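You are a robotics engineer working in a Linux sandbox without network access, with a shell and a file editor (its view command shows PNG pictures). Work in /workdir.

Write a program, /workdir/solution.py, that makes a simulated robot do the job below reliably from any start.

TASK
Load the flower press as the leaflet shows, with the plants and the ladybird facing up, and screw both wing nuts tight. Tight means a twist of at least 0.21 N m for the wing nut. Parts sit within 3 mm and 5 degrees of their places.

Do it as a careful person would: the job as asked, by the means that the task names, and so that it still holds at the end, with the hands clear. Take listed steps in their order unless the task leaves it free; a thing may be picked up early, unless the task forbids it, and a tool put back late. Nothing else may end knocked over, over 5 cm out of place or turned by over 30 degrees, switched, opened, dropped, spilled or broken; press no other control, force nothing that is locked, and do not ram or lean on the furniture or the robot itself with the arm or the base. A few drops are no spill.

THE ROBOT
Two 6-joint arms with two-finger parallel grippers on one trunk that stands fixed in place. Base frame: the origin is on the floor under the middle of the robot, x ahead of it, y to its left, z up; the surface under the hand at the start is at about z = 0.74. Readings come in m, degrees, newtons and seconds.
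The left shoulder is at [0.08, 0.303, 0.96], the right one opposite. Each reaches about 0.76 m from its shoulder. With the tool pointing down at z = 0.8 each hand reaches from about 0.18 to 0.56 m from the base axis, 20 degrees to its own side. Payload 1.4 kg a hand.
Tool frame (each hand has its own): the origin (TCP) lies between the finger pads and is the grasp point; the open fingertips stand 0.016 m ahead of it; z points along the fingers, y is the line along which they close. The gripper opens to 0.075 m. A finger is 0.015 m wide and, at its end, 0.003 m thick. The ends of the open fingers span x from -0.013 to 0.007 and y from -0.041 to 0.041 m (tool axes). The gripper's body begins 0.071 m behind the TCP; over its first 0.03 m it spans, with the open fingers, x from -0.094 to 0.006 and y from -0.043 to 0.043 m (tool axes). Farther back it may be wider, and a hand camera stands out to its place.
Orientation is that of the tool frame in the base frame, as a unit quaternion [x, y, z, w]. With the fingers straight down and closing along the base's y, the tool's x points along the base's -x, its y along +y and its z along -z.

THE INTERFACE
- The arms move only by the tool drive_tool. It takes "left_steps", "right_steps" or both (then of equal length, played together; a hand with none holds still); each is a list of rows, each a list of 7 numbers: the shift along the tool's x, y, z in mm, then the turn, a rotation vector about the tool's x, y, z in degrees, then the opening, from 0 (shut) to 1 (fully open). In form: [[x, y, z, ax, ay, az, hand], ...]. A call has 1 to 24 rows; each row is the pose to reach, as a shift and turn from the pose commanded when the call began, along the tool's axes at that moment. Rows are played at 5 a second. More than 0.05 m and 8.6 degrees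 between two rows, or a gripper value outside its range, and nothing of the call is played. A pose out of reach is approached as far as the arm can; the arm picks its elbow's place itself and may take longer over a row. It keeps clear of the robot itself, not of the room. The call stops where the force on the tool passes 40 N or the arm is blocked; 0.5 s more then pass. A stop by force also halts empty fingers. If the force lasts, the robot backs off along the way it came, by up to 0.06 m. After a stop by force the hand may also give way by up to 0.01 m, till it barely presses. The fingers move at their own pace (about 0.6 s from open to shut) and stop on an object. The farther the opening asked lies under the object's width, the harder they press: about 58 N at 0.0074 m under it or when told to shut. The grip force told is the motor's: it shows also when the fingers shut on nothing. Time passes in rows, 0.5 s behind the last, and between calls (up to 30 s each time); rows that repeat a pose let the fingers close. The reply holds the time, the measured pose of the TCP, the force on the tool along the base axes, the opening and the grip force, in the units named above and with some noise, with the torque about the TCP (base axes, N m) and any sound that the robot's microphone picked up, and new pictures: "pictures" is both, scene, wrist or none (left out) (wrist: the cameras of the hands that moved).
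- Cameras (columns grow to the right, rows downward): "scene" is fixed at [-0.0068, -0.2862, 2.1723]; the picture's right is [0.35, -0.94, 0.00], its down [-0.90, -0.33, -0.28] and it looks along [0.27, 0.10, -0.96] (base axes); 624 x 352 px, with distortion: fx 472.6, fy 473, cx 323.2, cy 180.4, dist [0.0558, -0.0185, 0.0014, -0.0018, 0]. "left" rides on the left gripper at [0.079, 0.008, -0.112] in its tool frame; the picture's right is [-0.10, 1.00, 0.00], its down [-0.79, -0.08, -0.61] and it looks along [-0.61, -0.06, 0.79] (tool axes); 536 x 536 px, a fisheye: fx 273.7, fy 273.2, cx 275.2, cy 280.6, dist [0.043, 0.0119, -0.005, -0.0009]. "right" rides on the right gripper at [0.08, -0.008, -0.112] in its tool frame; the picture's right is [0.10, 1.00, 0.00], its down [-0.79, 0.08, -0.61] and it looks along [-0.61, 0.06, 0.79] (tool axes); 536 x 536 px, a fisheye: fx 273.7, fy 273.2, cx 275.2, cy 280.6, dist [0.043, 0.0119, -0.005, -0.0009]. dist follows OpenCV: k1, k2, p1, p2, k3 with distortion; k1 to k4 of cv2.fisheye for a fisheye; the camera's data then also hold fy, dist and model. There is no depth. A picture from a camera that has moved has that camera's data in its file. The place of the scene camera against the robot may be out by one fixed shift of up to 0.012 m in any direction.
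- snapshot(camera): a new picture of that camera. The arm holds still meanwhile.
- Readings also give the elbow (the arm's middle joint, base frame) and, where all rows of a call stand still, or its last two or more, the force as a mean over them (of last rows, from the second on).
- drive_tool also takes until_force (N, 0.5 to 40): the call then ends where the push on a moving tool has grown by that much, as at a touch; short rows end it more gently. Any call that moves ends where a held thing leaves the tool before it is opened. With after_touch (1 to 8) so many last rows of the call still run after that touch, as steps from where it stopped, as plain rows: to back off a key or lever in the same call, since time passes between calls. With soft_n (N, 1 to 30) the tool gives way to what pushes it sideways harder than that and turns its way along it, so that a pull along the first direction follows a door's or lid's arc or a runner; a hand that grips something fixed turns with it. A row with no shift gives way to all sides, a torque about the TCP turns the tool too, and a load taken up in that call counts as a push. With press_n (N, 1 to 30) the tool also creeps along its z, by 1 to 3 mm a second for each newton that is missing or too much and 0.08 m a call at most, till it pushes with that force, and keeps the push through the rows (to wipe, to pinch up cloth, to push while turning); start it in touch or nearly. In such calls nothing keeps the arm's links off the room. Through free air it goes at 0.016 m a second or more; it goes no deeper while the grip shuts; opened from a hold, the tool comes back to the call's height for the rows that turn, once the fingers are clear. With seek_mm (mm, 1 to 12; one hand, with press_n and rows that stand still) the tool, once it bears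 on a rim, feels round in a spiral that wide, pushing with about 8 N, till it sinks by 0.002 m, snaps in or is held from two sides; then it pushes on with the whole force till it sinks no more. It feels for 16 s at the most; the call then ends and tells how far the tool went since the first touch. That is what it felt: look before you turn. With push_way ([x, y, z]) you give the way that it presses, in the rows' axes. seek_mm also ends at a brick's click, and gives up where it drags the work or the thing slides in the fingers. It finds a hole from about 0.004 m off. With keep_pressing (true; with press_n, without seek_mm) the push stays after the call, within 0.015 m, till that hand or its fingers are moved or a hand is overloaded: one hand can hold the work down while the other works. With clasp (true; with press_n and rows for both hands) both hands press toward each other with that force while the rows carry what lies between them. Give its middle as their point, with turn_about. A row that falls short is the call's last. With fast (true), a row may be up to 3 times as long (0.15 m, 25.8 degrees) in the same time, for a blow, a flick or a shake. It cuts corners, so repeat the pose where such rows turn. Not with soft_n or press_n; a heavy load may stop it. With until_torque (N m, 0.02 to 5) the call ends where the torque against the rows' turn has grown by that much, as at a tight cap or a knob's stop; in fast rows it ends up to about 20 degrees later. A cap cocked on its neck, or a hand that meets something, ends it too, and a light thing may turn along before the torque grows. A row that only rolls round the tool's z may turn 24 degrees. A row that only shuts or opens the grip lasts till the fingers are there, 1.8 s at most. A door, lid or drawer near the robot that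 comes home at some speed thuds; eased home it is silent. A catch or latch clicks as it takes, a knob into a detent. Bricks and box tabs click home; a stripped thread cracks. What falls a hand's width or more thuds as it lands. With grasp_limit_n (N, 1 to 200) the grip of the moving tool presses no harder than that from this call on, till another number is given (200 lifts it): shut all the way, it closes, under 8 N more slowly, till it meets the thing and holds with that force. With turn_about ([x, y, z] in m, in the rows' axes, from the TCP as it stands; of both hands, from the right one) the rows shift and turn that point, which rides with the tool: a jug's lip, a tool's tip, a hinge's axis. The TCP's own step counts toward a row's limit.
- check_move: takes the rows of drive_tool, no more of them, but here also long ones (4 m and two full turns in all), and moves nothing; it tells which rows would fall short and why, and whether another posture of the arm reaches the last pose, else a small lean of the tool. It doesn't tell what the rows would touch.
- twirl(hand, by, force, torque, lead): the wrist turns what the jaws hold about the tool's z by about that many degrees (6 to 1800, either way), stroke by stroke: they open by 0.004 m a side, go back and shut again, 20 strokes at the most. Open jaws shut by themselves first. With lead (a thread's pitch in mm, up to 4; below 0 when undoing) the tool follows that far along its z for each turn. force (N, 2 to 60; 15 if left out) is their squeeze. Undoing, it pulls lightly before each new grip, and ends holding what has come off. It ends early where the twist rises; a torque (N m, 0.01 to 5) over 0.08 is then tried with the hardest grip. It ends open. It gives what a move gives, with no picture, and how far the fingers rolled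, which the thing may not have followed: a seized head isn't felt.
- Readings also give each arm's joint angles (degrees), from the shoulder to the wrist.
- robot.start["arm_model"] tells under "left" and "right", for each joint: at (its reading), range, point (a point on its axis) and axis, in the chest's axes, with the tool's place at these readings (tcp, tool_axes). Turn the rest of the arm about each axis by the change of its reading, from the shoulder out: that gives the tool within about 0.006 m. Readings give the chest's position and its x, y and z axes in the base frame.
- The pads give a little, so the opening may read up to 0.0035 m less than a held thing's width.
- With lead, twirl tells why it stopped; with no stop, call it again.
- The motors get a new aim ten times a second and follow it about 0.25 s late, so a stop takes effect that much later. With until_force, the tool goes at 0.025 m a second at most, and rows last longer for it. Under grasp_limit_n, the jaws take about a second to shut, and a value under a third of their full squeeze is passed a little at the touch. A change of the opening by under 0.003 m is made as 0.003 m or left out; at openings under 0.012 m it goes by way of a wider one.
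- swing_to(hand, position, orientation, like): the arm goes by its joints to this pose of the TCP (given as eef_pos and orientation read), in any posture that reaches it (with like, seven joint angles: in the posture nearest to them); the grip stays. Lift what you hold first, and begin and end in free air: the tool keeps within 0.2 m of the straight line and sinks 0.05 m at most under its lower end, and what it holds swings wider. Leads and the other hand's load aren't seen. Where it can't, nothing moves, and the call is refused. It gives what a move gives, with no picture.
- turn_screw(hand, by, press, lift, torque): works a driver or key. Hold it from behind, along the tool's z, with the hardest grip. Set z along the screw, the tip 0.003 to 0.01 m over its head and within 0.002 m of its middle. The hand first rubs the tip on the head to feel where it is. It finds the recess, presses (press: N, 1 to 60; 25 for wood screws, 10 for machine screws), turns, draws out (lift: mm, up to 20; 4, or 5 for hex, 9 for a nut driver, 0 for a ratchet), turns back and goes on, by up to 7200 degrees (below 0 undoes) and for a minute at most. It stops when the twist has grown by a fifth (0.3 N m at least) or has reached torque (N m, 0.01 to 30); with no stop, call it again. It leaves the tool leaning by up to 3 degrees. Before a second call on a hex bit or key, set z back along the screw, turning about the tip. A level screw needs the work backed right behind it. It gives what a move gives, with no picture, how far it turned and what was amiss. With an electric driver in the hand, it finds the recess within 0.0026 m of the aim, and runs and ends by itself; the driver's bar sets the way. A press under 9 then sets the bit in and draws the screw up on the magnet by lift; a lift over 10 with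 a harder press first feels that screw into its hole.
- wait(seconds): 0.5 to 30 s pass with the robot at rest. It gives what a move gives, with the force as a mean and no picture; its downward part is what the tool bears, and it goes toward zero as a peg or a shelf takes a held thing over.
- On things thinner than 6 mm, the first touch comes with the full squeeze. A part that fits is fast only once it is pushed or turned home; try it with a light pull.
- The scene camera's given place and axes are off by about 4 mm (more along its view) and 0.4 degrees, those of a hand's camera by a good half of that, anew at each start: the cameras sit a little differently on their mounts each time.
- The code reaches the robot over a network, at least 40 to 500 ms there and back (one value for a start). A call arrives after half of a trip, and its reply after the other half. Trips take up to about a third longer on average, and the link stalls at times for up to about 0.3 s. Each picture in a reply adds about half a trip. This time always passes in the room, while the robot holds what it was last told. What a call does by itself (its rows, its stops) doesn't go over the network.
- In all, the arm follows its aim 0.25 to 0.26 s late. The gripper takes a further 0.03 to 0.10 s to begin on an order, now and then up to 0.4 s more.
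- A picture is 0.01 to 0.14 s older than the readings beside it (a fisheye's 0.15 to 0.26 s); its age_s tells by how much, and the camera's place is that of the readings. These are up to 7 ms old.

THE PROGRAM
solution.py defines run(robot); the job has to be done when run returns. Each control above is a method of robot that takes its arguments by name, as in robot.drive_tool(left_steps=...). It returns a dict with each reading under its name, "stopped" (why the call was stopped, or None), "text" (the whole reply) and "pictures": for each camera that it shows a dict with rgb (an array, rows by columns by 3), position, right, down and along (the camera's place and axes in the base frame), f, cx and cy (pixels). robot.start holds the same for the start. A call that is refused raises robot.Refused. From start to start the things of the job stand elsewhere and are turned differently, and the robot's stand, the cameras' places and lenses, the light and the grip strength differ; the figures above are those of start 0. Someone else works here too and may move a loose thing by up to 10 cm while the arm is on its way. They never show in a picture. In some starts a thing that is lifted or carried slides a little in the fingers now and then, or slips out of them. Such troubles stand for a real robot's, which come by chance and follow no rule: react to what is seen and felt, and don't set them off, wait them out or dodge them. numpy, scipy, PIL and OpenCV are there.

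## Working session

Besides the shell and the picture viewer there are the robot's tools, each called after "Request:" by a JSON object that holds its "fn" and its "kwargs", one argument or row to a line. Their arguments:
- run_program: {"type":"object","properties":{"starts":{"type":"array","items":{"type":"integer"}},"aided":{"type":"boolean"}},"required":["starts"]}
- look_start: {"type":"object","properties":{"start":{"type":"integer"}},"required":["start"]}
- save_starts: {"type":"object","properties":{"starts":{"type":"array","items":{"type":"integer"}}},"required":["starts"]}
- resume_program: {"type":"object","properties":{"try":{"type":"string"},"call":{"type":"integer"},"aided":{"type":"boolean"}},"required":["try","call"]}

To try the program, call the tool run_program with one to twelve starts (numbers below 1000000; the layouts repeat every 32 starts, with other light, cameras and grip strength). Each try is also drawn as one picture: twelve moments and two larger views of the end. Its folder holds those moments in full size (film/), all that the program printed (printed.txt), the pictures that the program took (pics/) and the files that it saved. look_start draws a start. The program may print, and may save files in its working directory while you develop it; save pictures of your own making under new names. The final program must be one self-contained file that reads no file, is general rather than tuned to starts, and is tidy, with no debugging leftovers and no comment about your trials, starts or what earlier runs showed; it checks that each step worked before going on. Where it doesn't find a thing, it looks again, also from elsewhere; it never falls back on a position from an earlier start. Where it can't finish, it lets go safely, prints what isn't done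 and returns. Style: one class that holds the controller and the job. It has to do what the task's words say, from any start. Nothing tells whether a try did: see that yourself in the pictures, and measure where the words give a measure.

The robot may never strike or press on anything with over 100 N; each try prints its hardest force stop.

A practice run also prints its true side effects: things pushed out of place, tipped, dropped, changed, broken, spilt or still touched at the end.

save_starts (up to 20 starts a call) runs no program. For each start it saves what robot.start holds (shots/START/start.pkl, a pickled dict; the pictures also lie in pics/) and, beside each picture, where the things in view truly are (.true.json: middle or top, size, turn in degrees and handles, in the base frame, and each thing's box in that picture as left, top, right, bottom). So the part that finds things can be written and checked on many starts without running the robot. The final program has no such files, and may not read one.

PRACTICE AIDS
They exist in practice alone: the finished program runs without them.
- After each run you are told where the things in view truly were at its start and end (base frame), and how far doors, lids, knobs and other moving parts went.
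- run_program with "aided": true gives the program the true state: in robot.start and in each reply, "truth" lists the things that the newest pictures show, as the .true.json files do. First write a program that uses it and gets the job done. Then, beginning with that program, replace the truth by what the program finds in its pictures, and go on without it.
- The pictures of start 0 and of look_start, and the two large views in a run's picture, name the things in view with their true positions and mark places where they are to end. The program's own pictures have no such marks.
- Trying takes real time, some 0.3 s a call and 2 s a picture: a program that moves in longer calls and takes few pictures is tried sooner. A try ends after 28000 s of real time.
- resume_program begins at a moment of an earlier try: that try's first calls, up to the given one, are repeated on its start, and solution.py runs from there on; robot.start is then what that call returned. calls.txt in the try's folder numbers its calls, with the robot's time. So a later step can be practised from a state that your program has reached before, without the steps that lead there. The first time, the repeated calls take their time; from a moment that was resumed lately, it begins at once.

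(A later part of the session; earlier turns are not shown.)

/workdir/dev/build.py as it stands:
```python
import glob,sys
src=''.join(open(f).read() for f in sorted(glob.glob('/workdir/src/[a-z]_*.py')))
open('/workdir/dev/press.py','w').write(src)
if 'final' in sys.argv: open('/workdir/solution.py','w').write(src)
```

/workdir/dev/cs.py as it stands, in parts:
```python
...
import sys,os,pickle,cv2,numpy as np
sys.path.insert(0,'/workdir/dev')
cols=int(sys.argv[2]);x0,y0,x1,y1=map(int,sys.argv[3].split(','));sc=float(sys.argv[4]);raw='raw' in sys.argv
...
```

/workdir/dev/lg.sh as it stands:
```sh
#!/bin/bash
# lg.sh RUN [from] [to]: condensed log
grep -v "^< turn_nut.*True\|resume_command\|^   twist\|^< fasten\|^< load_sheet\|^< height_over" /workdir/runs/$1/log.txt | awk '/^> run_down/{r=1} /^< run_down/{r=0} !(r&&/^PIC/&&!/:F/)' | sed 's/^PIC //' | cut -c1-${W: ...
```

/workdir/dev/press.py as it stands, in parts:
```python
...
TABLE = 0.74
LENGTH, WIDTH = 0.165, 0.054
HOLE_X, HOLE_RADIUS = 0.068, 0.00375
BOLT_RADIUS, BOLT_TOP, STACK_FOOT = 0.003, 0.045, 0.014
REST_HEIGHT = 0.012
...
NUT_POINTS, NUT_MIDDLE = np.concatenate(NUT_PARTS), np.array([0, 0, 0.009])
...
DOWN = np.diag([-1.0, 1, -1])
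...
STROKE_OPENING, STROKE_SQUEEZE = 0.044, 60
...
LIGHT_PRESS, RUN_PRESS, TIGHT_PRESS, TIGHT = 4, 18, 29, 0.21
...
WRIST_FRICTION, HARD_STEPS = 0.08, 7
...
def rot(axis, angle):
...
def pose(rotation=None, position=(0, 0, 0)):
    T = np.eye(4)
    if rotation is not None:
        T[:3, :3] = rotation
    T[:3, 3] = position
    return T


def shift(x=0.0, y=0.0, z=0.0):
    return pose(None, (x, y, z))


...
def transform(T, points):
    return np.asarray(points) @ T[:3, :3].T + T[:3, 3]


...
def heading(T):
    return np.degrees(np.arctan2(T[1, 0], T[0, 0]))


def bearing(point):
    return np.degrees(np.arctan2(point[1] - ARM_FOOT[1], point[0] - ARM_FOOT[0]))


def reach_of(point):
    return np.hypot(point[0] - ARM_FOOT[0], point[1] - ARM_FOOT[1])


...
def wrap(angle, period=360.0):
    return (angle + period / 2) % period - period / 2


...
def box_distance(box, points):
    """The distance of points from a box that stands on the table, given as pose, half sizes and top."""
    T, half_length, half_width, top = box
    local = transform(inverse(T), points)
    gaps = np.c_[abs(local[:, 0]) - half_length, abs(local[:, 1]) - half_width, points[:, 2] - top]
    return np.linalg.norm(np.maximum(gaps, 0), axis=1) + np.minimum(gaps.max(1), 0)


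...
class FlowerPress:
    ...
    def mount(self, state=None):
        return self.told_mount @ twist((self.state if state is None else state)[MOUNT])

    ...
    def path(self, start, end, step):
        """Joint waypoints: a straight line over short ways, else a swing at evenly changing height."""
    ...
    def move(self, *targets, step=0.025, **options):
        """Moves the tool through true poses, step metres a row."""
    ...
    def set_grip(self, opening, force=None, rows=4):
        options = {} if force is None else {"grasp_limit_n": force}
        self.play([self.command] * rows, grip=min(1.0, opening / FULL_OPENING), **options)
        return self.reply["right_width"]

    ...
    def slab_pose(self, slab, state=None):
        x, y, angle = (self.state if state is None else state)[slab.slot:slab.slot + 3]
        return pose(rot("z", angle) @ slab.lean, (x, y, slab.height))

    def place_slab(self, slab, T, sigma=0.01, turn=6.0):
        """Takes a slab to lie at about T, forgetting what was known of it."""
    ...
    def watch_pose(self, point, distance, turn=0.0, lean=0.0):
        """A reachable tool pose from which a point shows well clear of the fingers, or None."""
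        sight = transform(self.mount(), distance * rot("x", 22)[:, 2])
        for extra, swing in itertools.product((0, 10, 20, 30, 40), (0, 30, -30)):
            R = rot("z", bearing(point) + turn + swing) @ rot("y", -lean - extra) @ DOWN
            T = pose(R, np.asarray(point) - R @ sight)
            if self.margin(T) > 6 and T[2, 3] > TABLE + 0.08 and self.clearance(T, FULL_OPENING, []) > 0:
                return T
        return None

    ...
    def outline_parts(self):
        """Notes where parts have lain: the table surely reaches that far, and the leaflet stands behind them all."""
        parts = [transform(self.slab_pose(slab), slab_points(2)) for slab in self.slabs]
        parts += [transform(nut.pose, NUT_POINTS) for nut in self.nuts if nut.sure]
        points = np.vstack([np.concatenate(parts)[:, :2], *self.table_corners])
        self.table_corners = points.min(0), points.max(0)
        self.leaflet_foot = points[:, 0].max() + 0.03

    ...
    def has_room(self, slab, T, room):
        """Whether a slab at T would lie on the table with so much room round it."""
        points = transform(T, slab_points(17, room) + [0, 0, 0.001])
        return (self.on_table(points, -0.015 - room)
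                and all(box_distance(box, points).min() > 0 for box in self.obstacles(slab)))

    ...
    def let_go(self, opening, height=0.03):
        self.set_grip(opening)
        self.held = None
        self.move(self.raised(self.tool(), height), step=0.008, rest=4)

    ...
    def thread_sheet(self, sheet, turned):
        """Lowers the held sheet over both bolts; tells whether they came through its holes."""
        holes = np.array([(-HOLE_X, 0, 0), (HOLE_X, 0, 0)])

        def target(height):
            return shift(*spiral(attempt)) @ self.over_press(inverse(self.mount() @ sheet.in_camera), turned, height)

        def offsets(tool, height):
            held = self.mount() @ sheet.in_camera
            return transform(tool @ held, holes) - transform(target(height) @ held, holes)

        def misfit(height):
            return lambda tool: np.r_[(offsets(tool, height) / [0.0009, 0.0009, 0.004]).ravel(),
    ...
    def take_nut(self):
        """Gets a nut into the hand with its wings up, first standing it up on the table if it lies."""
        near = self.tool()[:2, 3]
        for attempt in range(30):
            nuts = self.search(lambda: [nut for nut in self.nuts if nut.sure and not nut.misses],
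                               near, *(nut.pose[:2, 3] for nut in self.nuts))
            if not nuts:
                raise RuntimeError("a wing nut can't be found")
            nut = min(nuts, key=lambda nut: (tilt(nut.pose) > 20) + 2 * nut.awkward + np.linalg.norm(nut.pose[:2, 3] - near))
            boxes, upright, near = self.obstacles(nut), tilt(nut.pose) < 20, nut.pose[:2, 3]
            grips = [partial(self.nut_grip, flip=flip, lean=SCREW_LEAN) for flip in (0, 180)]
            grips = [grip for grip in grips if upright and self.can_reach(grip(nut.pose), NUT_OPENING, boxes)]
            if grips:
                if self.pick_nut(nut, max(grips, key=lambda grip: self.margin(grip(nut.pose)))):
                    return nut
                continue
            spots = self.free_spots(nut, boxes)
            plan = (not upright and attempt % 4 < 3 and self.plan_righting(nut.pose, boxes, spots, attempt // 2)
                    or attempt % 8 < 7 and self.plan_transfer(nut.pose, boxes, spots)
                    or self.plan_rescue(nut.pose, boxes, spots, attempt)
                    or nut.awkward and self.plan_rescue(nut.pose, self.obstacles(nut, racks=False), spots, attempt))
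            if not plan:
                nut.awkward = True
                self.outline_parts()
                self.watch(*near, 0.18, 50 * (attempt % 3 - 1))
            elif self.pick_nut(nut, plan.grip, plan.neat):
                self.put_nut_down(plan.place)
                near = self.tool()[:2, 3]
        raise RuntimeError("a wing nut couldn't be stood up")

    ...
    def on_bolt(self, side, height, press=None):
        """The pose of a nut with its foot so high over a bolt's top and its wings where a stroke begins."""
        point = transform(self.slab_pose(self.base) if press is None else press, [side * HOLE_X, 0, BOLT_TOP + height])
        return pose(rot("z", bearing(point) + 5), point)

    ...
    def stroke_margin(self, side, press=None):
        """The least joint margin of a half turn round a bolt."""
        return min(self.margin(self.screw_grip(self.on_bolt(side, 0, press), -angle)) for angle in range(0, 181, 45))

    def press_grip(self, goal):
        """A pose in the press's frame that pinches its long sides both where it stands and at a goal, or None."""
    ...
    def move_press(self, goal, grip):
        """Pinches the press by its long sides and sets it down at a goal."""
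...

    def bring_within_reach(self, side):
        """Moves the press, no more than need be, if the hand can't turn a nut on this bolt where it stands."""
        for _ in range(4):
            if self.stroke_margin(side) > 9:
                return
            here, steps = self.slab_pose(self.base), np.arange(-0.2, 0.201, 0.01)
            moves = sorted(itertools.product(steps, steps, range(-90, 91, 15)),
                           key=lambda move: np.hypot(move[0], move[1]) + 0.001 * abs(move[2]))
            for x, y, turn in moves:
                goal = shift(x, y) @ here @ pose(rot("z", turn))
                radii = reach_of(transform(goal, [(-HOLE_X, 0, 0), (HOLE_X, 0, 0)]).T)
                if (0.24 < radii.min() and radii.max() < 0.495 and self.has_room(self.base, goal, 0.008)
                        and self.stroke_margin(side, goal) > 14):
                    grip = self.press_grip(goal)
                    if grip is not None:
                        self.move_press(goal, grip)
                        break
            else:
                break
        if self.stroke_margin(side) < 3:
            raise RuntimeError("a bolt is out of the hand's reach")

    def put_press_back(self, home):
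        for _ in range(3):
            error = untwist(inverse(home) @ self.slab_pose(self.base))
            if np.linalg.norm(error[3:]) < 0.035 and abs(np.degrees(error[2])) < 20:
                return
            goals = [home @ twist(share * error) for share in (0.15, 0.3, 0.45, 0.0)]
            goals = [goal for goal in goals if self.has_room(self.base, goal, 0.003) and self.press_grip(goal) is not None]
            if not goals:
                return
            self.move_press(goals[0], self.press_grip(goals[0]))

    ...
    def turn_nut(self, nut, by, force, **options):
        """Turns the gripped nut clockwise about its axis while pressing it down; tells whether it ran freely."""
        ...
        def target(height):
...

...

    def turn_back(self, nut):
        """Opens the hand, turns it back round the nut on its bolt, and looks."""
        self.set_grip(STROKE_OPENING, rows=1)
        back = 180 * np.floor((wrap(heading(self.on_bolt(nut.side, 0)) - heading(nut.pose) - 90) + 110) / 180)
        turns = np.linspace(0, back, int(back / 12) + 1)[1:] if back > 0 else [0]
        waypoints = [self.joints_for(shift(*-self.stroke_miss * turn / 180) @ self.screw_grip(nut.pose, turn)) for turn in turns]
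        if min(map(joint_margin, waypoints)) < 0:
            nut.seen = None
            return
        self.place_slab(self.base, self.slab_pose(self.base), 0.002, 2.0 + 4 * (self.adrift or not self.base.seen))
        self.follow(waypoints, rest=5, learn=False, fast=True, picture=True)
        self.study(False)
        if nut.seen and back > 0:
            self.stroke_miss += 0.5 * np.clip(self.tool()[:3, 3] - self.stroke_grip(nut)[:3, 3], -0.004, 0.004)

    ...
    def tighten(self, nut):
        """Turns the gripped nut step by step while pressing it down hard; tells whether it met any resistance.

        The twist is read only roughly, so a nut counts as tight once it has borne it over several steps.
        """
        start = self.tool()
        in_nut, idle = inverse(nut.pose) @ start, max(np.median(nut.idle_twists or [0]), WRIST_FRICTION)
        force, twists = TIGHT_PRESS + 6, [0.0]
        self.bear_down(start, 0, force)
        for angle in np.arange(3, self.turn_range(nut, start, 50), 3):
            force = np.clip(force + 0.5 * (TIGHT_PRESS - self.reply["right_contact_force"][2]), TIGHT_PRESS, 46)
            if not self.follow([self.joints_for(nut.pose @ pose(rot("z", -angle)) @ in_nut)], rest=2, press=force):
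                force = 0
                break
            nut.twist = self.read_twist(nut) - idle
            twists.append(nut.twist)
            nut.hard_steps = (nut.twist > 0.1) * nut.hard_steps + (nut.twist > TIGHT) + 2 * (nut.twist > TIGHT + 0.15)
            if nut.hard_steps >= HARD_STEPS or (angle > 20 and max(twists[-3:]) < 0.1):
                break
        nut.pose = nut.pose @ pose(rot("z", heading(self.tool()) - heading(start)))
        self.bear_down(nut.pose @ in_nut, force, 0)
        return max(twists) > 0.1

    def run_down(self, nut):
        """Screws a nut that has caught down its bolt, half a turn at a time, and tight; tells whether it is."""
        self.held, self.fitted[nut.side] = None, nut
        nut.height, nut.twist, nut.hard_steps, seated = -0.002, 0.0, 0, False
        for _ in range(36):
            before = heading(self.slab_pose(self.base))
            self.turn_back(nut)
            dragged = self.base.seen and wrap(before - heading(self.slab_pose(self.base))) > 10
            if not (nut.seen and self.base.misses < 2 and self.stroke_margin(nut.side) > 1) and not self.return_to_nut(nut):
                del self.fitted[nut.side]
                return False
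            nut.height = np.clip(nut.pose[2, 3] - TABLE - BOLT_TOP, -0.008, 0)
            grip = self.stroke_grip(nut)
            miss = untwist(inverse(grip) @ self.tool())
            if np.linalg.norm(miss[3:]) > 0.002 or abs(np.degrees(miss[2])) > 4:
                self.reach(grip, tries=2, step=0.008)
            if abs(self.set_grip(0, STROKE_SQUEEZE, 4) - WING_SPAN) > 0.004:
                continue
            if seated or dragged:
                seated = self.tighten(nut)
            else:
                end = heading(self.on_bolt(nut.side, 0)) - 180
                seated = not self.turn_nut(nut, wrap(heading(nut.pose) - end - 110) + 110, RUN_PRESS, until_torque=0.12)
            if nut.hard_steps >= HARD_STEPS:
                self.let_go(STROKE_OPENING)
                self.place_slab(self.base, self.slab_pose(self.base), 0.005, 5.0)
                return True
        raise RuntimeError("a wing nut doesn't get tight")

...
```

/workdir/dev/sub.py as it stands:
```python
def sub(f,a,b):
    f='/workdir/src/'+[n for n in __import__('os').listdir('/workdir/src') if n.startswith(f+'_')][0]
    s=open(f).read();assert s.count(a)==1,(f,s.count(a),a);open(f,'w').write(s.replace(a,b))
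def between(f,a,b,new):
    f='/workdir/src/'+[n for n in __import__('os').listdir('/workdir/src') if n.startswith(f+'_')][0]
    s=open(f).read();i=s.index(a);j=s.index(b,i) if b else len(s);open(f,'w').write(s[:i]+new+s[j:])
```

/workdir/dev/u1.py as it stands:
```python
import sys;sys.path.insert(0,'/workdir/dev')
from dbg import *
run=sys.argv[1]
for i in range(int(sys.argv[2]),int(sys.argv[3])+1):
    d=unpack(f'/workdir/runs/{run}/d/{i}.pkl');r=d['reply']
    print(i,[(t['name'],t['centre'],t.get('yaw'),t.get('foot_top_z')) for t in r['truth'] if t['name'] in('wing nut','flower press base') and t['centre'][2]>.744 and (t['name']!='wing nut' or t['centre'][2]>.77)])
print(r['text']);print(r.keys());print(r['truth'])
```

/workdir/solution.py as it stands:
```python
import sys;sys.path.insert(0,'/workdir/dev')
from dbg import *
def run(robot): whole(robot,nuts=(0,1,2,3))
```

```bash
cd /workdir && python dev/u1.py 042_start156 51 82 | head -32 | cut -c1-200;  grep -n "" runs/042_start156/log.txt | sed -n '/PIC 60 /,$p' | cut -d: -f2- | cut -c1-130 | awk '/twist/{printf "%s/%s/%s ",$2,$4,$6;next}{print}' | grep -v "^< turn_nut\|^> tighten" | sed -n 1,24p;python dev/cs.py "042s156:52,53,54,55,58,59,60,61" 4 140,180,400,400 1.9 raw
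```

```text
51 [('flower press base', [0.419, -0.261, 0.762], -133.0, [0.74, 0.785]), ('wing nut', [0.373, -0.311, 0.787], -177.0, [0.778, 0.796])]
52 [('flower press base', [0.419, -0.261, 0.762], -133.0, [0.74, 0.785]), ('wing nut', [0.373, -0.311, 0.786], 2.0, [0.777, 0.795])]
53 [('flower press base', [0.419, -0.261, 0.762], -133.0, [0.74, 0.785]), ('wing nut', [0.372, -0.311, 0.786], -176.0, [0.777, 0.795])]
54 [('flower press base', [0.418, -0.262, 0.762], -135.0, [0.74, 0.785]), ('wing nut', [0.37, -0.311, 0.786], 155.0, [0.777, 0.795])]
55 [('flower press base', [0.411, -0.265, 0.762], -135.0, [0.74, 0.785]), ('wing nut', [0.363, -0.313, 0.786], 149.0, [0.777, 0.795])]
56 [('flower press base', [0.411, -0.265, 0.762], -135.0, [0.74, 0.785]), ('wing nut', [0.363, -0.313, 0.786], 149.0, [0.777, 0.795])]
57 [('flower press base', [0.411, -0.265, 0.762], -135.0, [0.74, 0.785]), ('wing nut', [0.363, -0.313, 0.786], 149.0, [0.777, 0.795])]
58 [('flower press base', [0.411, -0.265, 0.762], -135.0, [0.74, 0.785]), ('wing nut', [0.363, -0.313, 0.786], 149.0, [0.777, 0.795])]
59 [('flower press base', [0.407, -0.268, 0.762], -136.0, [0.74, 0.785]), ('wing nut', [0.358, -0.315, 0.786], 142.0, [0.777, 0.795])]
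60 [('flower press base', [0.405, -0.27, 0.762], -137.0, [0.74, 0.785]), ('wing nut', [0.356, -0.316, 0.786], 130.0, [0.777, 0.795])]
61 [('flower press base', [0.406, -0.269, 0.762], -138.0, [0.74, 0.785]), ('wing nut', [0.355, -0.315, 0.786], 118.0, [0.777, 0.795])]
62 [('flower press base', [0.402, -0.27, 0.762], -139.0, [0.74, 0.785]), ('wing nut', [0.351, -0.314, 0.786], 110.0, [0.777, 0.795])]
63 [('flower press base', [0.397, -0.271, 0.762], -141.0, [0.74, 0.785]), ('wing nut', [0.345, -0.315, 0.786], 102.0, [0.777, 0.795])]
64 [('flower press base', [0.397, -0.271, 0.762], -141.0, [0.74, 0.785]), ('wing nut', [0.345, -0.315, 0.786], 102.0, [0.777, 0.795])]
65 [('flower press base', [0.397, -0.271, 0.762], -141.0, [0.74, 0.785]), ('wing nut', [0.345, -0.315, 0.786], 102.0, [0.777, 0.795])]
66 [('flower press base', [0.397, -0.271, 0.762], -141.0, [0.74, 0.785]), ('wing nut', [0.345, -0.315, 0.786], 102.0, [0.777, 0.795])]
67 [('flower press base', [0.395, -0.272, 0.762], -143.0, [0.74, 0.785]), ('wing nut', [0.341, -0.314, 0.786], 91.0, [0.777, 0.795])]
68 [('flower press base', [0.395, -0.278, 0.762], -144.0, [0.74, 0.785]), ('wing nut', [0.34, -0.318, 0.786], 144.0, [0.777, 0.795])]
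69 [('flower press base', [0.391, -0.279, 0.762], -145.0, [0.74, 0.785]), ('wing nut', [0.336, -0.319, 0.786], 138.0, [0.777, 0.795])]
70 [('flower press base', [0.389, -0.281, 0.762], -146.0, [0.74, 0.785]), ('wing nut', [0.333, -0.32, 0.786], 126.0, [0.777, 0.795])]
71 [('flower press base', [0.383, -0.283, 0.762], -147.0, [0.74, 0.785]), ('wing nut', [0.326, -0.32, 0.786], 120.0, [0.777, 0.795])]
72 [('flower press base', [0.383, -0.283, 0.762], -147.0, [0.74, 0.785]), ('wing nut', [0.326, -0.32, 0.786], 120.0, [0.777, 0.795])]
73 [('flower press base', [0.383, -0.283, 0.762], -147.0, [0.74, 0.785]), ('wing nut', [0.326, -0.32, 0.786], 120.0, [0.777, 0.795])]
74 [('flower press base', [0.383, -0.283, 0.762], -147.0, [0.74, 0.785]), ('wing nut', [0.326, -0.32, 0.786], 120.0, [0.777, 0.795])]
75 [('flower press base', [0.382, -0.284, 0.762], -149.0, [0.74, 0.785]), ('wing nut', [0.323, -0.319, 0.786], 108.0, [0.777, 0.795])]
76 [('flower press base', [0.38, -0.276, 0.762], -140.0, [0.74, 0.785]), ('wing nut', [0.328, -0.319, 0.786], 175.0, [0.777, 0.795])]
77 [('flower press base', [0.376, -0.278, 0.762], -142.0, [0.74, 0.785]), ('wing nut', [0.322, -0.32, 0.786], 150.0, [0.777, 0.795])]
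78 [('flower press base', [0.376, -0.278, 0.762], -142.0, [0.74, 0.785]), ('wing nut', [0.322, -0.32, 0.786], 150.0, [0.777, 0.795])]
79 [('flower press base', [0.376, -0.278, 0.762], -142.0, [0.74, 0.785]), ('wing nut', [0.322, -0.32, 0.786], 150.0, [0.777, 0.795])]
80 [('flower press base', [0.376, -0.278, 0.762], -142.0, [0.74, 0.785]), ('wing nut', [0.322, -0.32, 0.786], 150.0, [0.777, 0.795])]
81 [('flower press base', [0.371, -0.281, 0.762], -143.0, [0.74, 0.785]), ('wing nut', [0.317, -0.322, 0.786], 141.0, [0.777, 0.795])]
82 [('flower press base', [0.367, -0.282, 0.762], -144.0, [0.74, 0.785]), ('wing nut', [0.312, -0.322, 0.786], 127.0, [0.777, 0.795])]
PIC 60 c 357 t766 base:T(0.94,3) nut:T(0.98,75) B 408 -267 -136 n-b -1.2 -0.4 -7.5 tilt 1 miss 4.3 1.6 6.0
0.39/26/-139.6 0.42/26/-142.6 0.32/26/-146.1 0.13/25/-149.8 0.17/27/-152.9 0.13/28/-156.0 0.14/28/-159.0 < tighten 368 True
PIC 61 c 370 t784 base:T(0.97,1) nut:T(0.96,74) B 408 -268 -137 n-b -1.6 -0.0 -7.2 tilt 2 miss 3.0 0.9 2.7
0.37/26/-154.6 0.33/24/-157.7 0.13/24/-161.7 0.08/24/-165.1 0.14/29/-168.0 0.13/27/-170.8 0.09/30/-174.0 < tighten 382 True
PIC 62 c 384 t804 base:T(0.99,3) nut:T(0.92,77) B 405 -268 -138 n-b -1.8 -0.2 -7.0 tilt 1 miss 3.9 1.7 4.4
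0.38/26/-160.9 0.48/26/-163.7 0.24/24/-167.5 0.04/26/-171.8 0.08/26/-174.6 0.12/28/-177.5 0.13/28/179.3 < tighten 396 True
PIC 63 c 398 t824 base:N nut:F(0.43,55) B 405 -268 -138
> return_to_nut 398 nut
PIC 64 c 402 t832 base:T(0.98,15) nut:F(0.29,15) B 399 -270 -140
PIC 65 c 404 t839 base:T(0.98,0) nut:T(0.99,74) B 399 -270 -140 n-b -0.5 -0.2 -7.5 tilt 2 miss 7.7 -3.8 38.3
PIC 66 c 407 t848 base:T(0.97,1) nut:T(0.96,76) B 399 -270 -140 n-b -1.0 -0.2 -6.9 tilt 2 miss 0.0 0.4 2.1
< return_to_nut 407 True
0.43/25/-167.5 0.40/25/-170.1 0.44/25/-173.5 0.14/26/-177.6 0.07/28/178.8 0.05/27/175.6 0.16/30/172.5 < tighten 417 True
PIC 67 c 419 t864 base:T(0.99,2) nut:T(0.92,78) B 398 -271 -141 n-b -1.8 0.3 -6.8 tilt 1 miss 3.0 0.9 3.1
0.41/24/-179.8 0.43/26/177.4 0.30/26/173.4 0.09/26/169.2 -0.05/25/165.5 0.13/26/163.0 0.07/28/159.4 < tighten 431 True
PIC 68 c 433 t883 base:T(0.96,6) nut:T(0.91,75) B 397 -275 -142 n-b -1.2 -0.5 -6.9 tilt 2 miss -1.2 12.6 4.3
0.37/26/-126.9 0.35/26/-130.0 0.26/26/-133.4 0.28/26/-136.1 0.09/24/-140.5 0.15/25/-143.2 0.15/28/-146.2 < tighten 445 True
PIC 69 c 447 t906 base:T(0.96,4) nut:T(0.97,74) B 395 -277 -144 n-b -1.8 -1.7 -7.0 tilt 1 miss 5.3 2.0 3.6
0.38/26/-132.1 0.45/27/-135.1 0.24/25/-138.8 0.17/25/-142.9 0.13/27/-146.0 0.15/29/-149.0 0.13/28/-151.6 < tighten 460 True
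PIC 70 c 462 t927 base:T(0.94,4) nut:T(0.96,77) B 393 -278 -145 n-b -1.5 -1.6 -7.0 tilt 1 miss 3.1 0.7 4.8
0.37/27/-143.0 0.43/26/-145.6 0.39/27/-149.1 0.27/24/-152.0 0.13/25/-156.0 0.14/28/-159.3 0.18/29/-162.0 < tighten 473 True
PIC 71 c 475 t946 base:T(1.00,9) nut:F(0.53,40) B 389 -280 -147
> return_to_nut 475 nut
PIC 72 c 479 t954 base:T(0.98,7) nut:T(0.94,73) B 387 -281 -147
```

View /workdir/view/a.jpg

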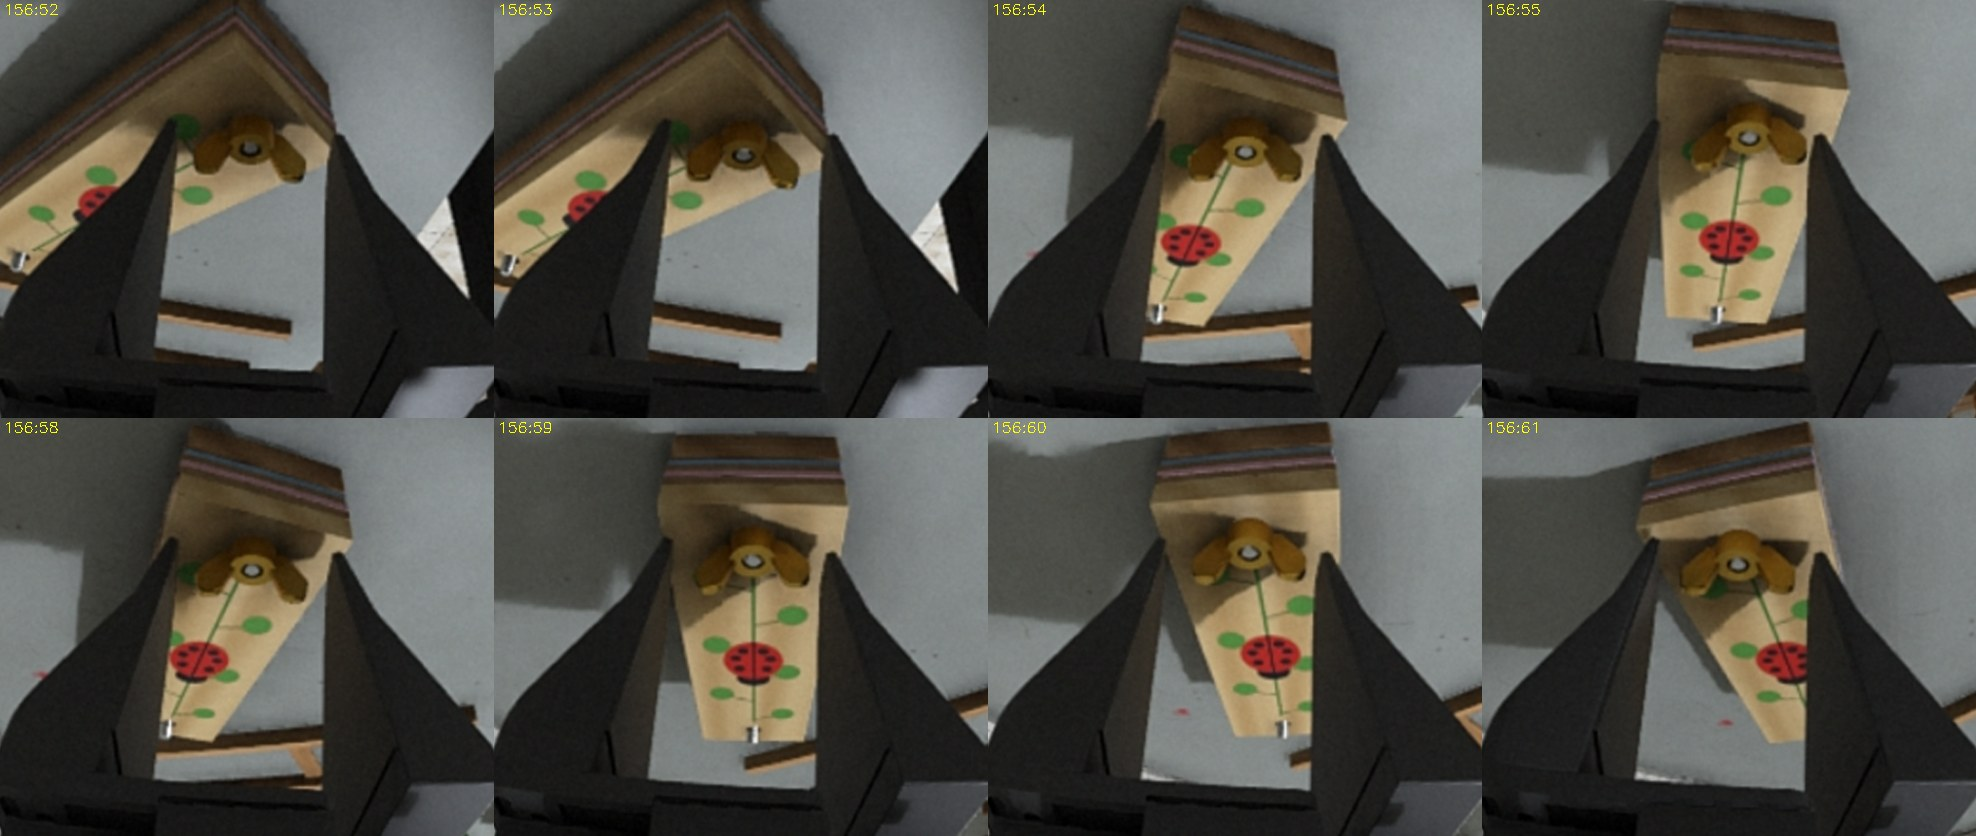

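```bash
cd /workdir && cat > /tmp/e3.py <<'E'
import sys;sys.path.insert(0,'/workdir/dev')
from sub import *
sub('g','''            nut.hard_steps = (nut.twist > 0.1) * nut.hard_steps + (nut.twist > TIGHT) + 2 * (nut.twist > TIGHT + 0.15)
''','''            nut.hard_steps += int(nut.twist > TIGHT) + 2 * (nut.twist > TIGHT + 0.15)
            if min(twists[-2:]) <= TIGHT:
                nut.hard_steps = min(nut.hard_steps, HARD_STEPS - 1)
''')
sub('g','''        The twist is read only roughly, so a nut counts as tight once it has borne it over several steps.
''','''        The twist is read only roughly, so a nut counts as tight once it has borne it over several steps,
        the last two among them.
''')
sub('g','''    def turn_back(self, nut):
        """Opens the hand, turns it back round the nut on its bolt, and looks."""
        self.set_grip(STROKE_OPENING, rows=1)
        back = 180 * np.floor((wrap(heading(self.on_bolt(nut.side, 0)) - heading(nut.pose) - 90) + 110) / 180)
''','''    def turn_back(self, nut, by=180):
        """Opens the hand, turns it back round the nut on its bolt if it has gone far enough, and looks."""
        self.set_grip(STROKE_OPENING, rows=1)
        back = by * np.floor((wrap(heading(self.on_bolt(nut.side, 0)) - heading(nut.pose) - 90) + 110) / 180)
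''')
sub('g','''            if seated or dragged:
                seated = self.tighten(nut)
            else:
                end = heading(self.on_bolt(nut.side, 0)) - 180
                seated = not self.turn_nut(nut, wrap(heading(nut.pose) - end - 110) + 110, RUN_PRESS, until_torque=0.12)
            if nut.hard_steps >= HARD_STEPS:
                self.let_go(STROKE_OPENING)
                self.place_slab(self.base, self.slab_pose(self.base), 0.005, 5.0)
                return True
''','''            if not (seated or dragged):
                end = heading(self.on_bolt(nut.side, 0)) - 180
                seated = not self.turn_nut(nut, wrap(heading(nut.pose) - end - 110) + 110, RUN_PRESS, until_torque=0.12)
                continue
            seated = self.tighten(nut)
            if nut.hard_steps >= HARD_STEPS:
                self.let_go(STROKE_OPENING)
                self.place_slab(self.base, self.slab_pose(self.base), 0.005, 5.0)
                return True
            self.turn_back(nut, 0)
''')
sub('d','''        sight = transform(self.mount(), distance * rot("x", 22)[:, 2])
        for extra, swing in itertools.product((0, 10, 20, 30, 40), (0, 30, -30)):
            R = rot("z", bearing(point) + turn + swing) @ rot("y", -lean - extra) @ DOWN
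''','''        for farther, extra, swing in itertools.product((0, 0.04, 0.08), (0, 10, 20, 30, 40), (0, 30, -30)):
            sight = transform(self.mount(), (distance + farther) * rot("x", 22)[:, 2])
            R = rot("z", bearing(point) + turn + swing) @ rot("y", -lean - extra) @ DOWN
''')
between('g','''    def bring_within_reach''','''    def put_press_back''','''    def shift_press(self, suits):
        """Moves the press to the nearest free place that suits; tells whether there is one."""
        here, steps = self.slab_pose(self.base), np.arange(-0.2, 0.201, 0.01)
        moves = sorted(itertools.product(steps, steps, range(-90, 91, 15)),
                       key=lambda move: np.hypot(move[0], move[1]) + 0.001 * abs(move[2]))
        for x, y, turn in moves:
            goal = shift(x, y) @ here @ pose(rot("z", turn))
            radii = reach_of(transform(goal, HOLES).T)
            if 0.24 < radii.min() and radii.max() < 0.495 and self.has_room(self.base, goal, 0.008) and suits(goal):
                grip = self.press_grip(goal)
                if grip is not None:
                    self.move_press(goal, grip)
                    return True
        return False

    def bring_within_reach(self, side):
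        """Moves the press, no more than need be, if the hand can't turn a nut on this bolt where it stands."""
        for _ in range(4):
            if self.stroke_margin(side) > 9 or not self.shift_press(lambda goal: self.stroke_margin(side, goal) > 14):
                break
        if self.stroke_margin(side) < 3:
            raise RuntimeError("a bolt is out of the hand's reach")

    def make_room(self, point):
        """Moves the press away from a point if it stands too close to it."""
        def is_clear(T):
            return box_distance((T, LENGTH / 2, WIDTH / 2, TABLE + BOLT_TOP), point[None])[0] > 0.04

        if not is_clear(self.slab_pose(self.base)):
            self.shift_press(is_clear)

''')
sub('f','''                nut.awkward = True
                self.outline_parts()
''','''                if nut.awkward:
                    self.make_room(transform(nut.pose, NUT_MIDDLE))
                nut.awkward = True
                self.outline_parts()
''')
sub('a','''BOLT_RADIUS, BOLT_TOP, STACK''','''HOLES = np.array([(-HOLE_X, 0, 0), (HOLE_X, 0, 0)])
BOLT_RADIUS, BOLT_TOP, STACK''')
sub('e','''        holes = np.array([(-HOLE_X, 0, 0), (HOLE_X, 0, 0)])

''','')
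sub('e','transform(tool @ held, holes) - transform(target(height) @ held, holes)','transform(tool @ held, HOLES) - transform(target(height) @ held, HOLES)')
E
python /tmp/e3.py && python dev/build.py; W=150 dev/lg.sh 038_start114 | sed -n '/^19 /,/^33 /p'; W=150 dev/lg.sh 042_start137 | sed -n '/^12 /,/^23 /p';W=150 dev/lg.sh 042_start151 | sed -n '/^24 /,/^37 /p'; python dev/cs.py "038s114:21,22,24 042s137:14,16,17 042s151:27,28,29" 3 40,20,496,380 1.3
```

```text
19 c 89 t214 base:T(1.00,1) lady:T(1.00,1) fern:F B 567 -295 -3
20 c 91 t221 base:N lady:T(0.98,0) fern:F B 567 -295 -3
< thread_sheet 102 True
21 c 105 t248 base:F(0.94,-1) lady:T(0.97,1) B 567 -295 -3
22 c 107 t252 base:F(0.88,-1) lady:T(0.99,1) B 567 -295 -3
23 c 109 t259 base:F(0.76,-1) lady:T(1.00,3) nut:T(0.82,70) B 567 -295 -3
< sits_on_press 109 False
24 c 111 t266 base:T(0.94,9) card:T(1.00,0) lady:T(0.99,6) fern:T(0.96,-1) B 566 -295 -3
   slide fern (565.2 -345.6 750.5 | h-2.66 rx23.21 ry-0.79) ASLANT by [ -2.23 -47.95] 0.0 0
25 c 114 t277 base:F(0.19,-1) fern:T(1.00,-1) B 566 -295 -3
26 c 125 t300 lady:T(0.99,1) base:T(0.99,0) fern:T(0.93,1) B 571 -312 7
   slide fern (573.6 -366.1 740.0 | h-172.58 rx0.00 ry-0.00) flat by [-107.10  -13.95] 0.03 0
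27 c 127 t307 lady:T(1.00,1) base:T(0.98,2) fern:T(1.00,12) B 572 -312 7
28 c 137 t331 lady:T(0.99,1) base:T(1.00,4) fern:T(0.98,3) nut:T(0.85,86) nut:T(0.98,77) B 572 -312 7
> carry_sheet 137 fern  
   pick fern (556.2 -369.4 740.0 | h-172.49 rx0.00 ry-0.00) flat along 83 lean -30
29 c 139 t338 lady:T(0.83,1) base:T(0.99,1) fern:T(1.00,4) B 572 -312 7
   low lean -30 miss 0.6 -0.5 0.5 
< pick_sheet 147 True
   low lean -30 miss -0.1 -0.1 0.6 
30 c 158 t381 base:T(1.00,1) fern:T(0.99,5) B 572 -312 7
< carry_sheet 158 None
   pick fern (481.7 -555.2 752.0 | h-111.93 rx0.00 ry-0.00) flat along 7 lean -10
31 c 161 t390 base:N fern:T(0.97,3) B 572 -312 7
< pick_sheet 166 True
32 c 169 t408 card:T(1.00,0) lady:T(0.97,1) base:T(1.00,2) fern:T(0.97,-1) B 572 -312 7
33 c 171 t414 lady:T(0.98,1) base:N fern:T(0.95,-1) B 572 -312 7
12 c 52 t127 base:N card:T(0.99,1) fern:T(1.00,0) dais:T(1.00,3) B 439 -331 179
   low lean 0 miss -0.4 -1.4 2.3 
< pick_sheet 59 True
13 c 61 t147 base:T(1.00,5) card:T(1.00,0) card:T(0.97,1) nut:T(0.80,76) dais:T(0.97,-1) B 439 -331 179
  call 62 t 150.0 tool (434.8 -369.5 819.3 | h-0.91 rx0.17 ry0.00) w 0.0356 F [0.0, 0.3, -0.4] -0.01 stopped in row 5 (right hand): the held thing lef
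14 c 63 t151 base:T(1.00,4) card:T(0.97,1) fern:T(1.00,1) card:T(1.00,1) dais:F B 439 -331 179
< thread_sheet 63 False
15 c 66 t158 base:F(0.32,-1) card:T(0.79,1) fern:T(0.95,0) card:T(0.98,1) B 439 -331 179
16 c 69 t163 base:F(0.21,-1) card:T(0.86,2) fern:T(0.98,0) lady:T(0.97,5) card:T(1.00,0) B 439 -331 179
17 c 71 t169 base:F(0.42,-1) card:F(0.56,-1) fern:T(1.00,1) nut:T(0.85,67) B 439 -331 179
< sits_on_press 71 False
18 c 73 t175 base:F(0.66,-1) card:T(0.76,1) fern:T(0.90,0) card:T(0.99,1) dais:T(0.97,-1) nut:T(0.78,79) B 439 -331 179
> carry_sheet 73 daisy  
   pick daisy (436.2 -382.4 755.4 | h178.88 rx1.87 ry0.60) ASLANT along 44 lean 1
19 c 75 t181 base:F(0.50,-1) card:F(0.63,-1) card:T(0.99,0) dais:T(0.95,-1) B 439 -331 179
   low lean -0 miss -0.3 -1.8 2.0 
< pick_sheet 83 True
   low lean 1 miss 0.0 -1.0 2.5 
20 c 92 t220 base:T(0.92,3) card:T(0.97,1) fern:T(0.95,0) dais:T(1.00,2) B 439 -331 179
< carry_sheet 92 None
   pick daisy (379.8 -480.4 740.0 | h91.16 rx0.00 ry-0.00) flat along 4 lean 0
21 c 94 t226 base:T(1.00,2) card:T(0.99,1) fern:T(0.98,0) dais:T(1.00,3) B 439 -331 179
   low lean 0 miss 1.2 -0.0 1.8 
< pick_sheet 101 True
22 c 103 t246 base:T(1.00,4) card:T(1.00,1) card:T(0.98,2) nut:T(0.80,79) dais:T(0.96,-1) B 439 -331 179
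23 c 105 t251 base:N card:T(0.99,3) fern:T(1.00,0) lady:T(0.98,0) card:T(0.98,1) dais:T(0.99,-1) B 439 -331 179
24 c 136 t300 base:N lady:T(0.99,13) B 494 -266 -31
< pick_sheet 148 True
25 c 151 t329 base:T(1.00,9) lady:T(0.88,-1) B 494 -265 -31
26 c 153 t336 base:N lady:T(0.88,-1) B 494 -265 -31
< thread_sheet 165 True
27 c 168 t365 base:F(0.59,-1) B 494 -265 -31
28 c 170 t370 base:F(0.63,-1) B 494 -265 -31
29 c 172 t376 base:F(0.56,-1) B 494 -265 -31
< sits_on_press 172 False
30 c 174 t381 base:F(0.66,-1) B 494 -265 -31
31 c 176 t388 base:F(0.58,-1) B 494 -265 -31
32 c 179 t400 base:T(0.70,1) B 493 -267 -30
33 c 181 t406 base:F(0.69,-1) B 493 -267 -30
34 c 183 t411 base:F(0.67,-1) nut:T(0.99,87) nut:T(0.99,83) B 493 -267 -30
35 c 185 t418 base:T(0.70,3) nut:T(0.99,82) nut:T(0.99,88) B 493 -266 -30
36 c 187 t423 base:F(0.68,-1) B 493 -266 -30
37 c 189 t429 base:T(1.00,9) B 493 -264 -31
```

View /workdir/view/a.jpg

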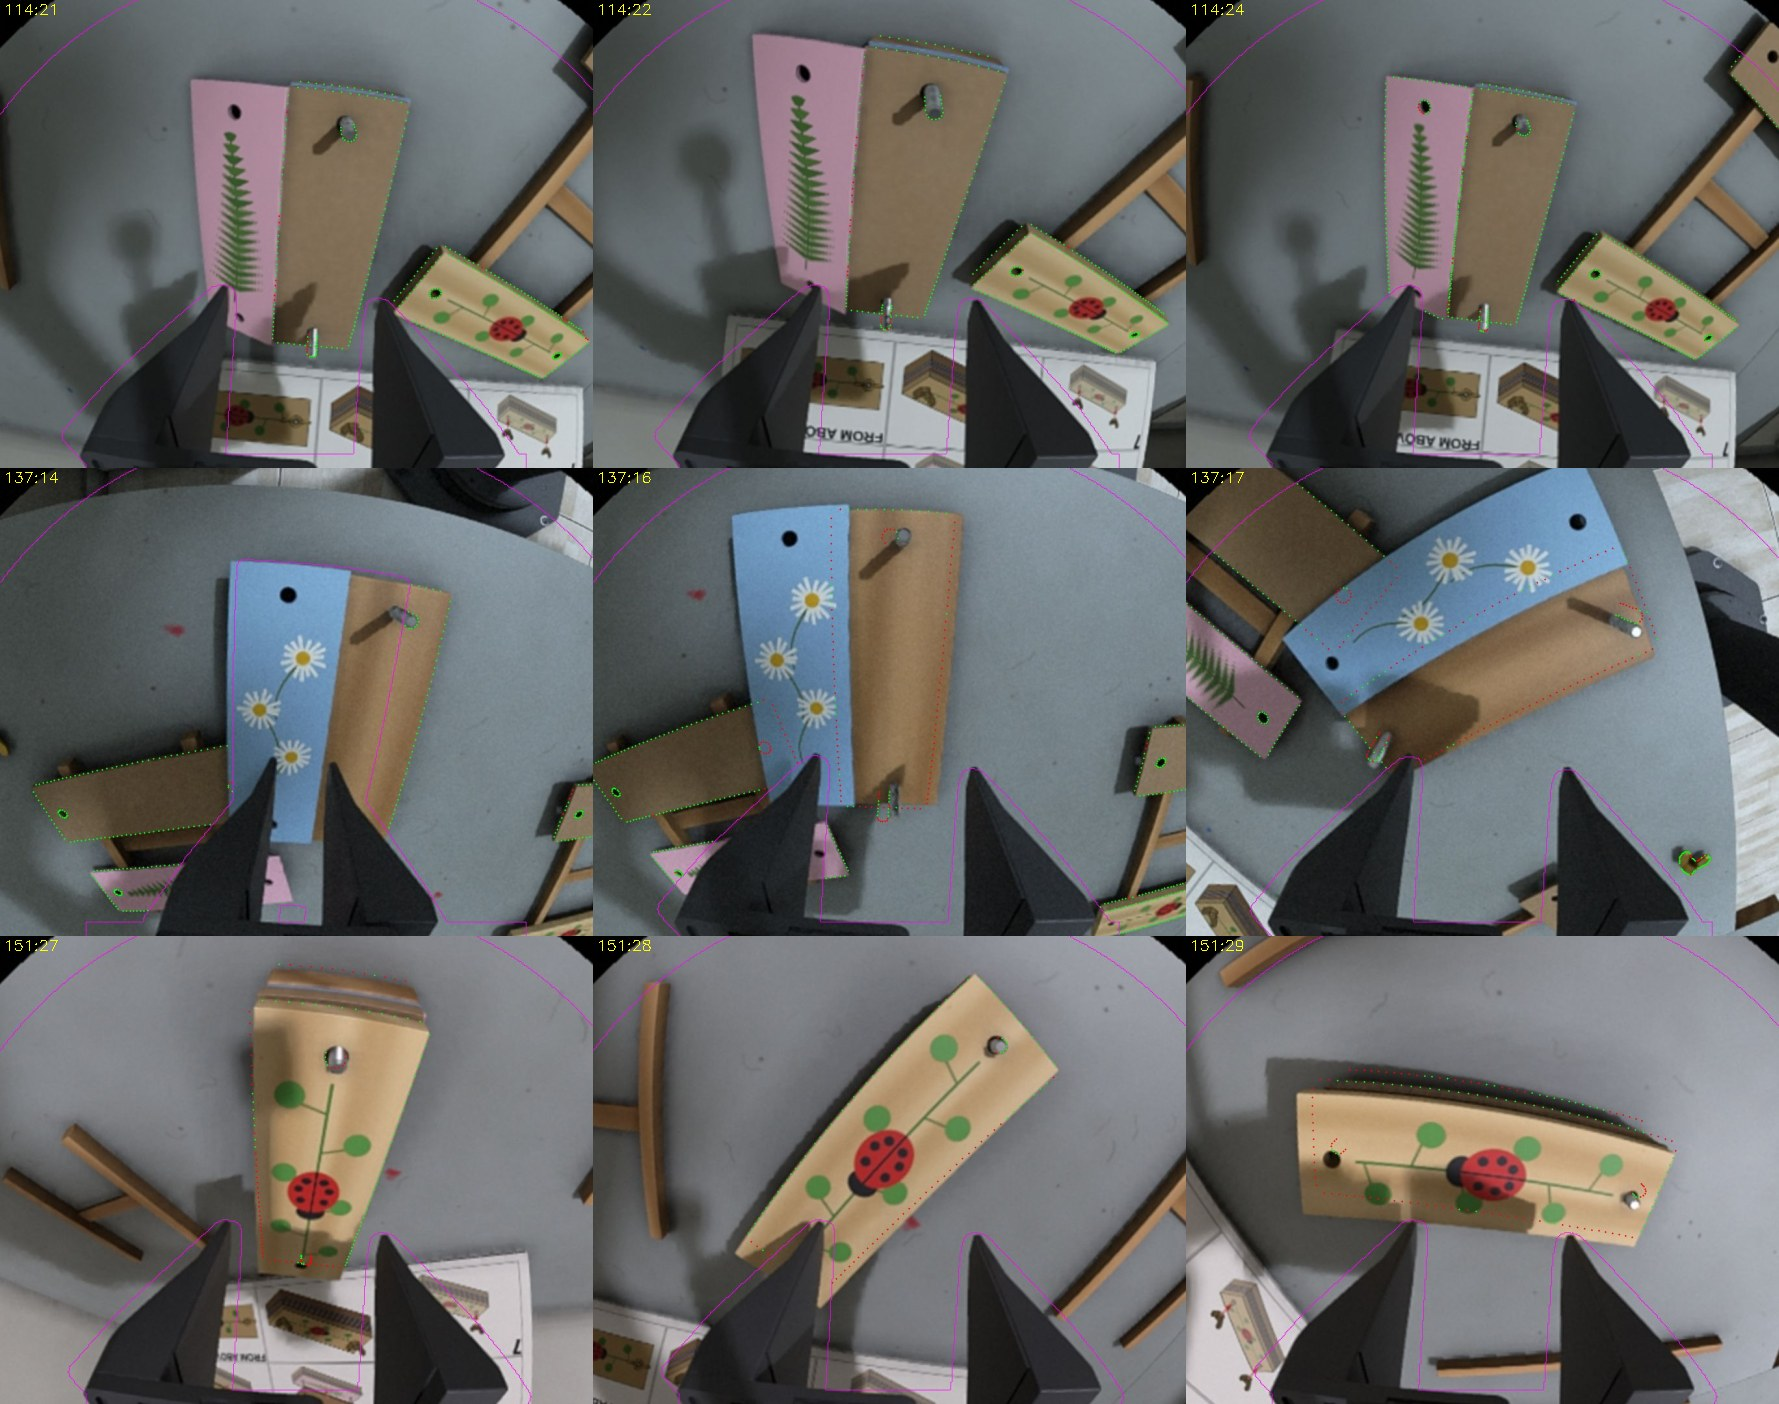

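```bash
cd /workdir && W=150 dev/lg.sh 038_start114 | sed -n '/^15 /,/^20 /p'; python dev/cs.py "038s114:17-20 042s151:25,26,48,49" 4 0,0,536,450 0.9
```

```text
15 c 69 t168 base:N fern:T(0.99,1) B 567 -294 -3
   pick fern (510.8 -566.6 752.0 | h-111.70 rx0.00 ry-0.00) flat along 7 lean -10
16 c 72 t176 base:N fern:T(1.00,11) B 567 -294 -3
< pick_sheet 82 True
17 c 84 t201 base:T(1.00,3) lady:T(0.99,2) fern:F B 567 -295 -3
18 c 86 t208 base:N lady:T(0.98,1) fern:F B 567 -295 -3
19 c 89 t214 base:T(1.00,1) lady:T(1.00,1) fern:F B 567 -295 -3
20 c 91 t221 base:N lady:T(0.98,0) fern:F B 567 -295 -3
```

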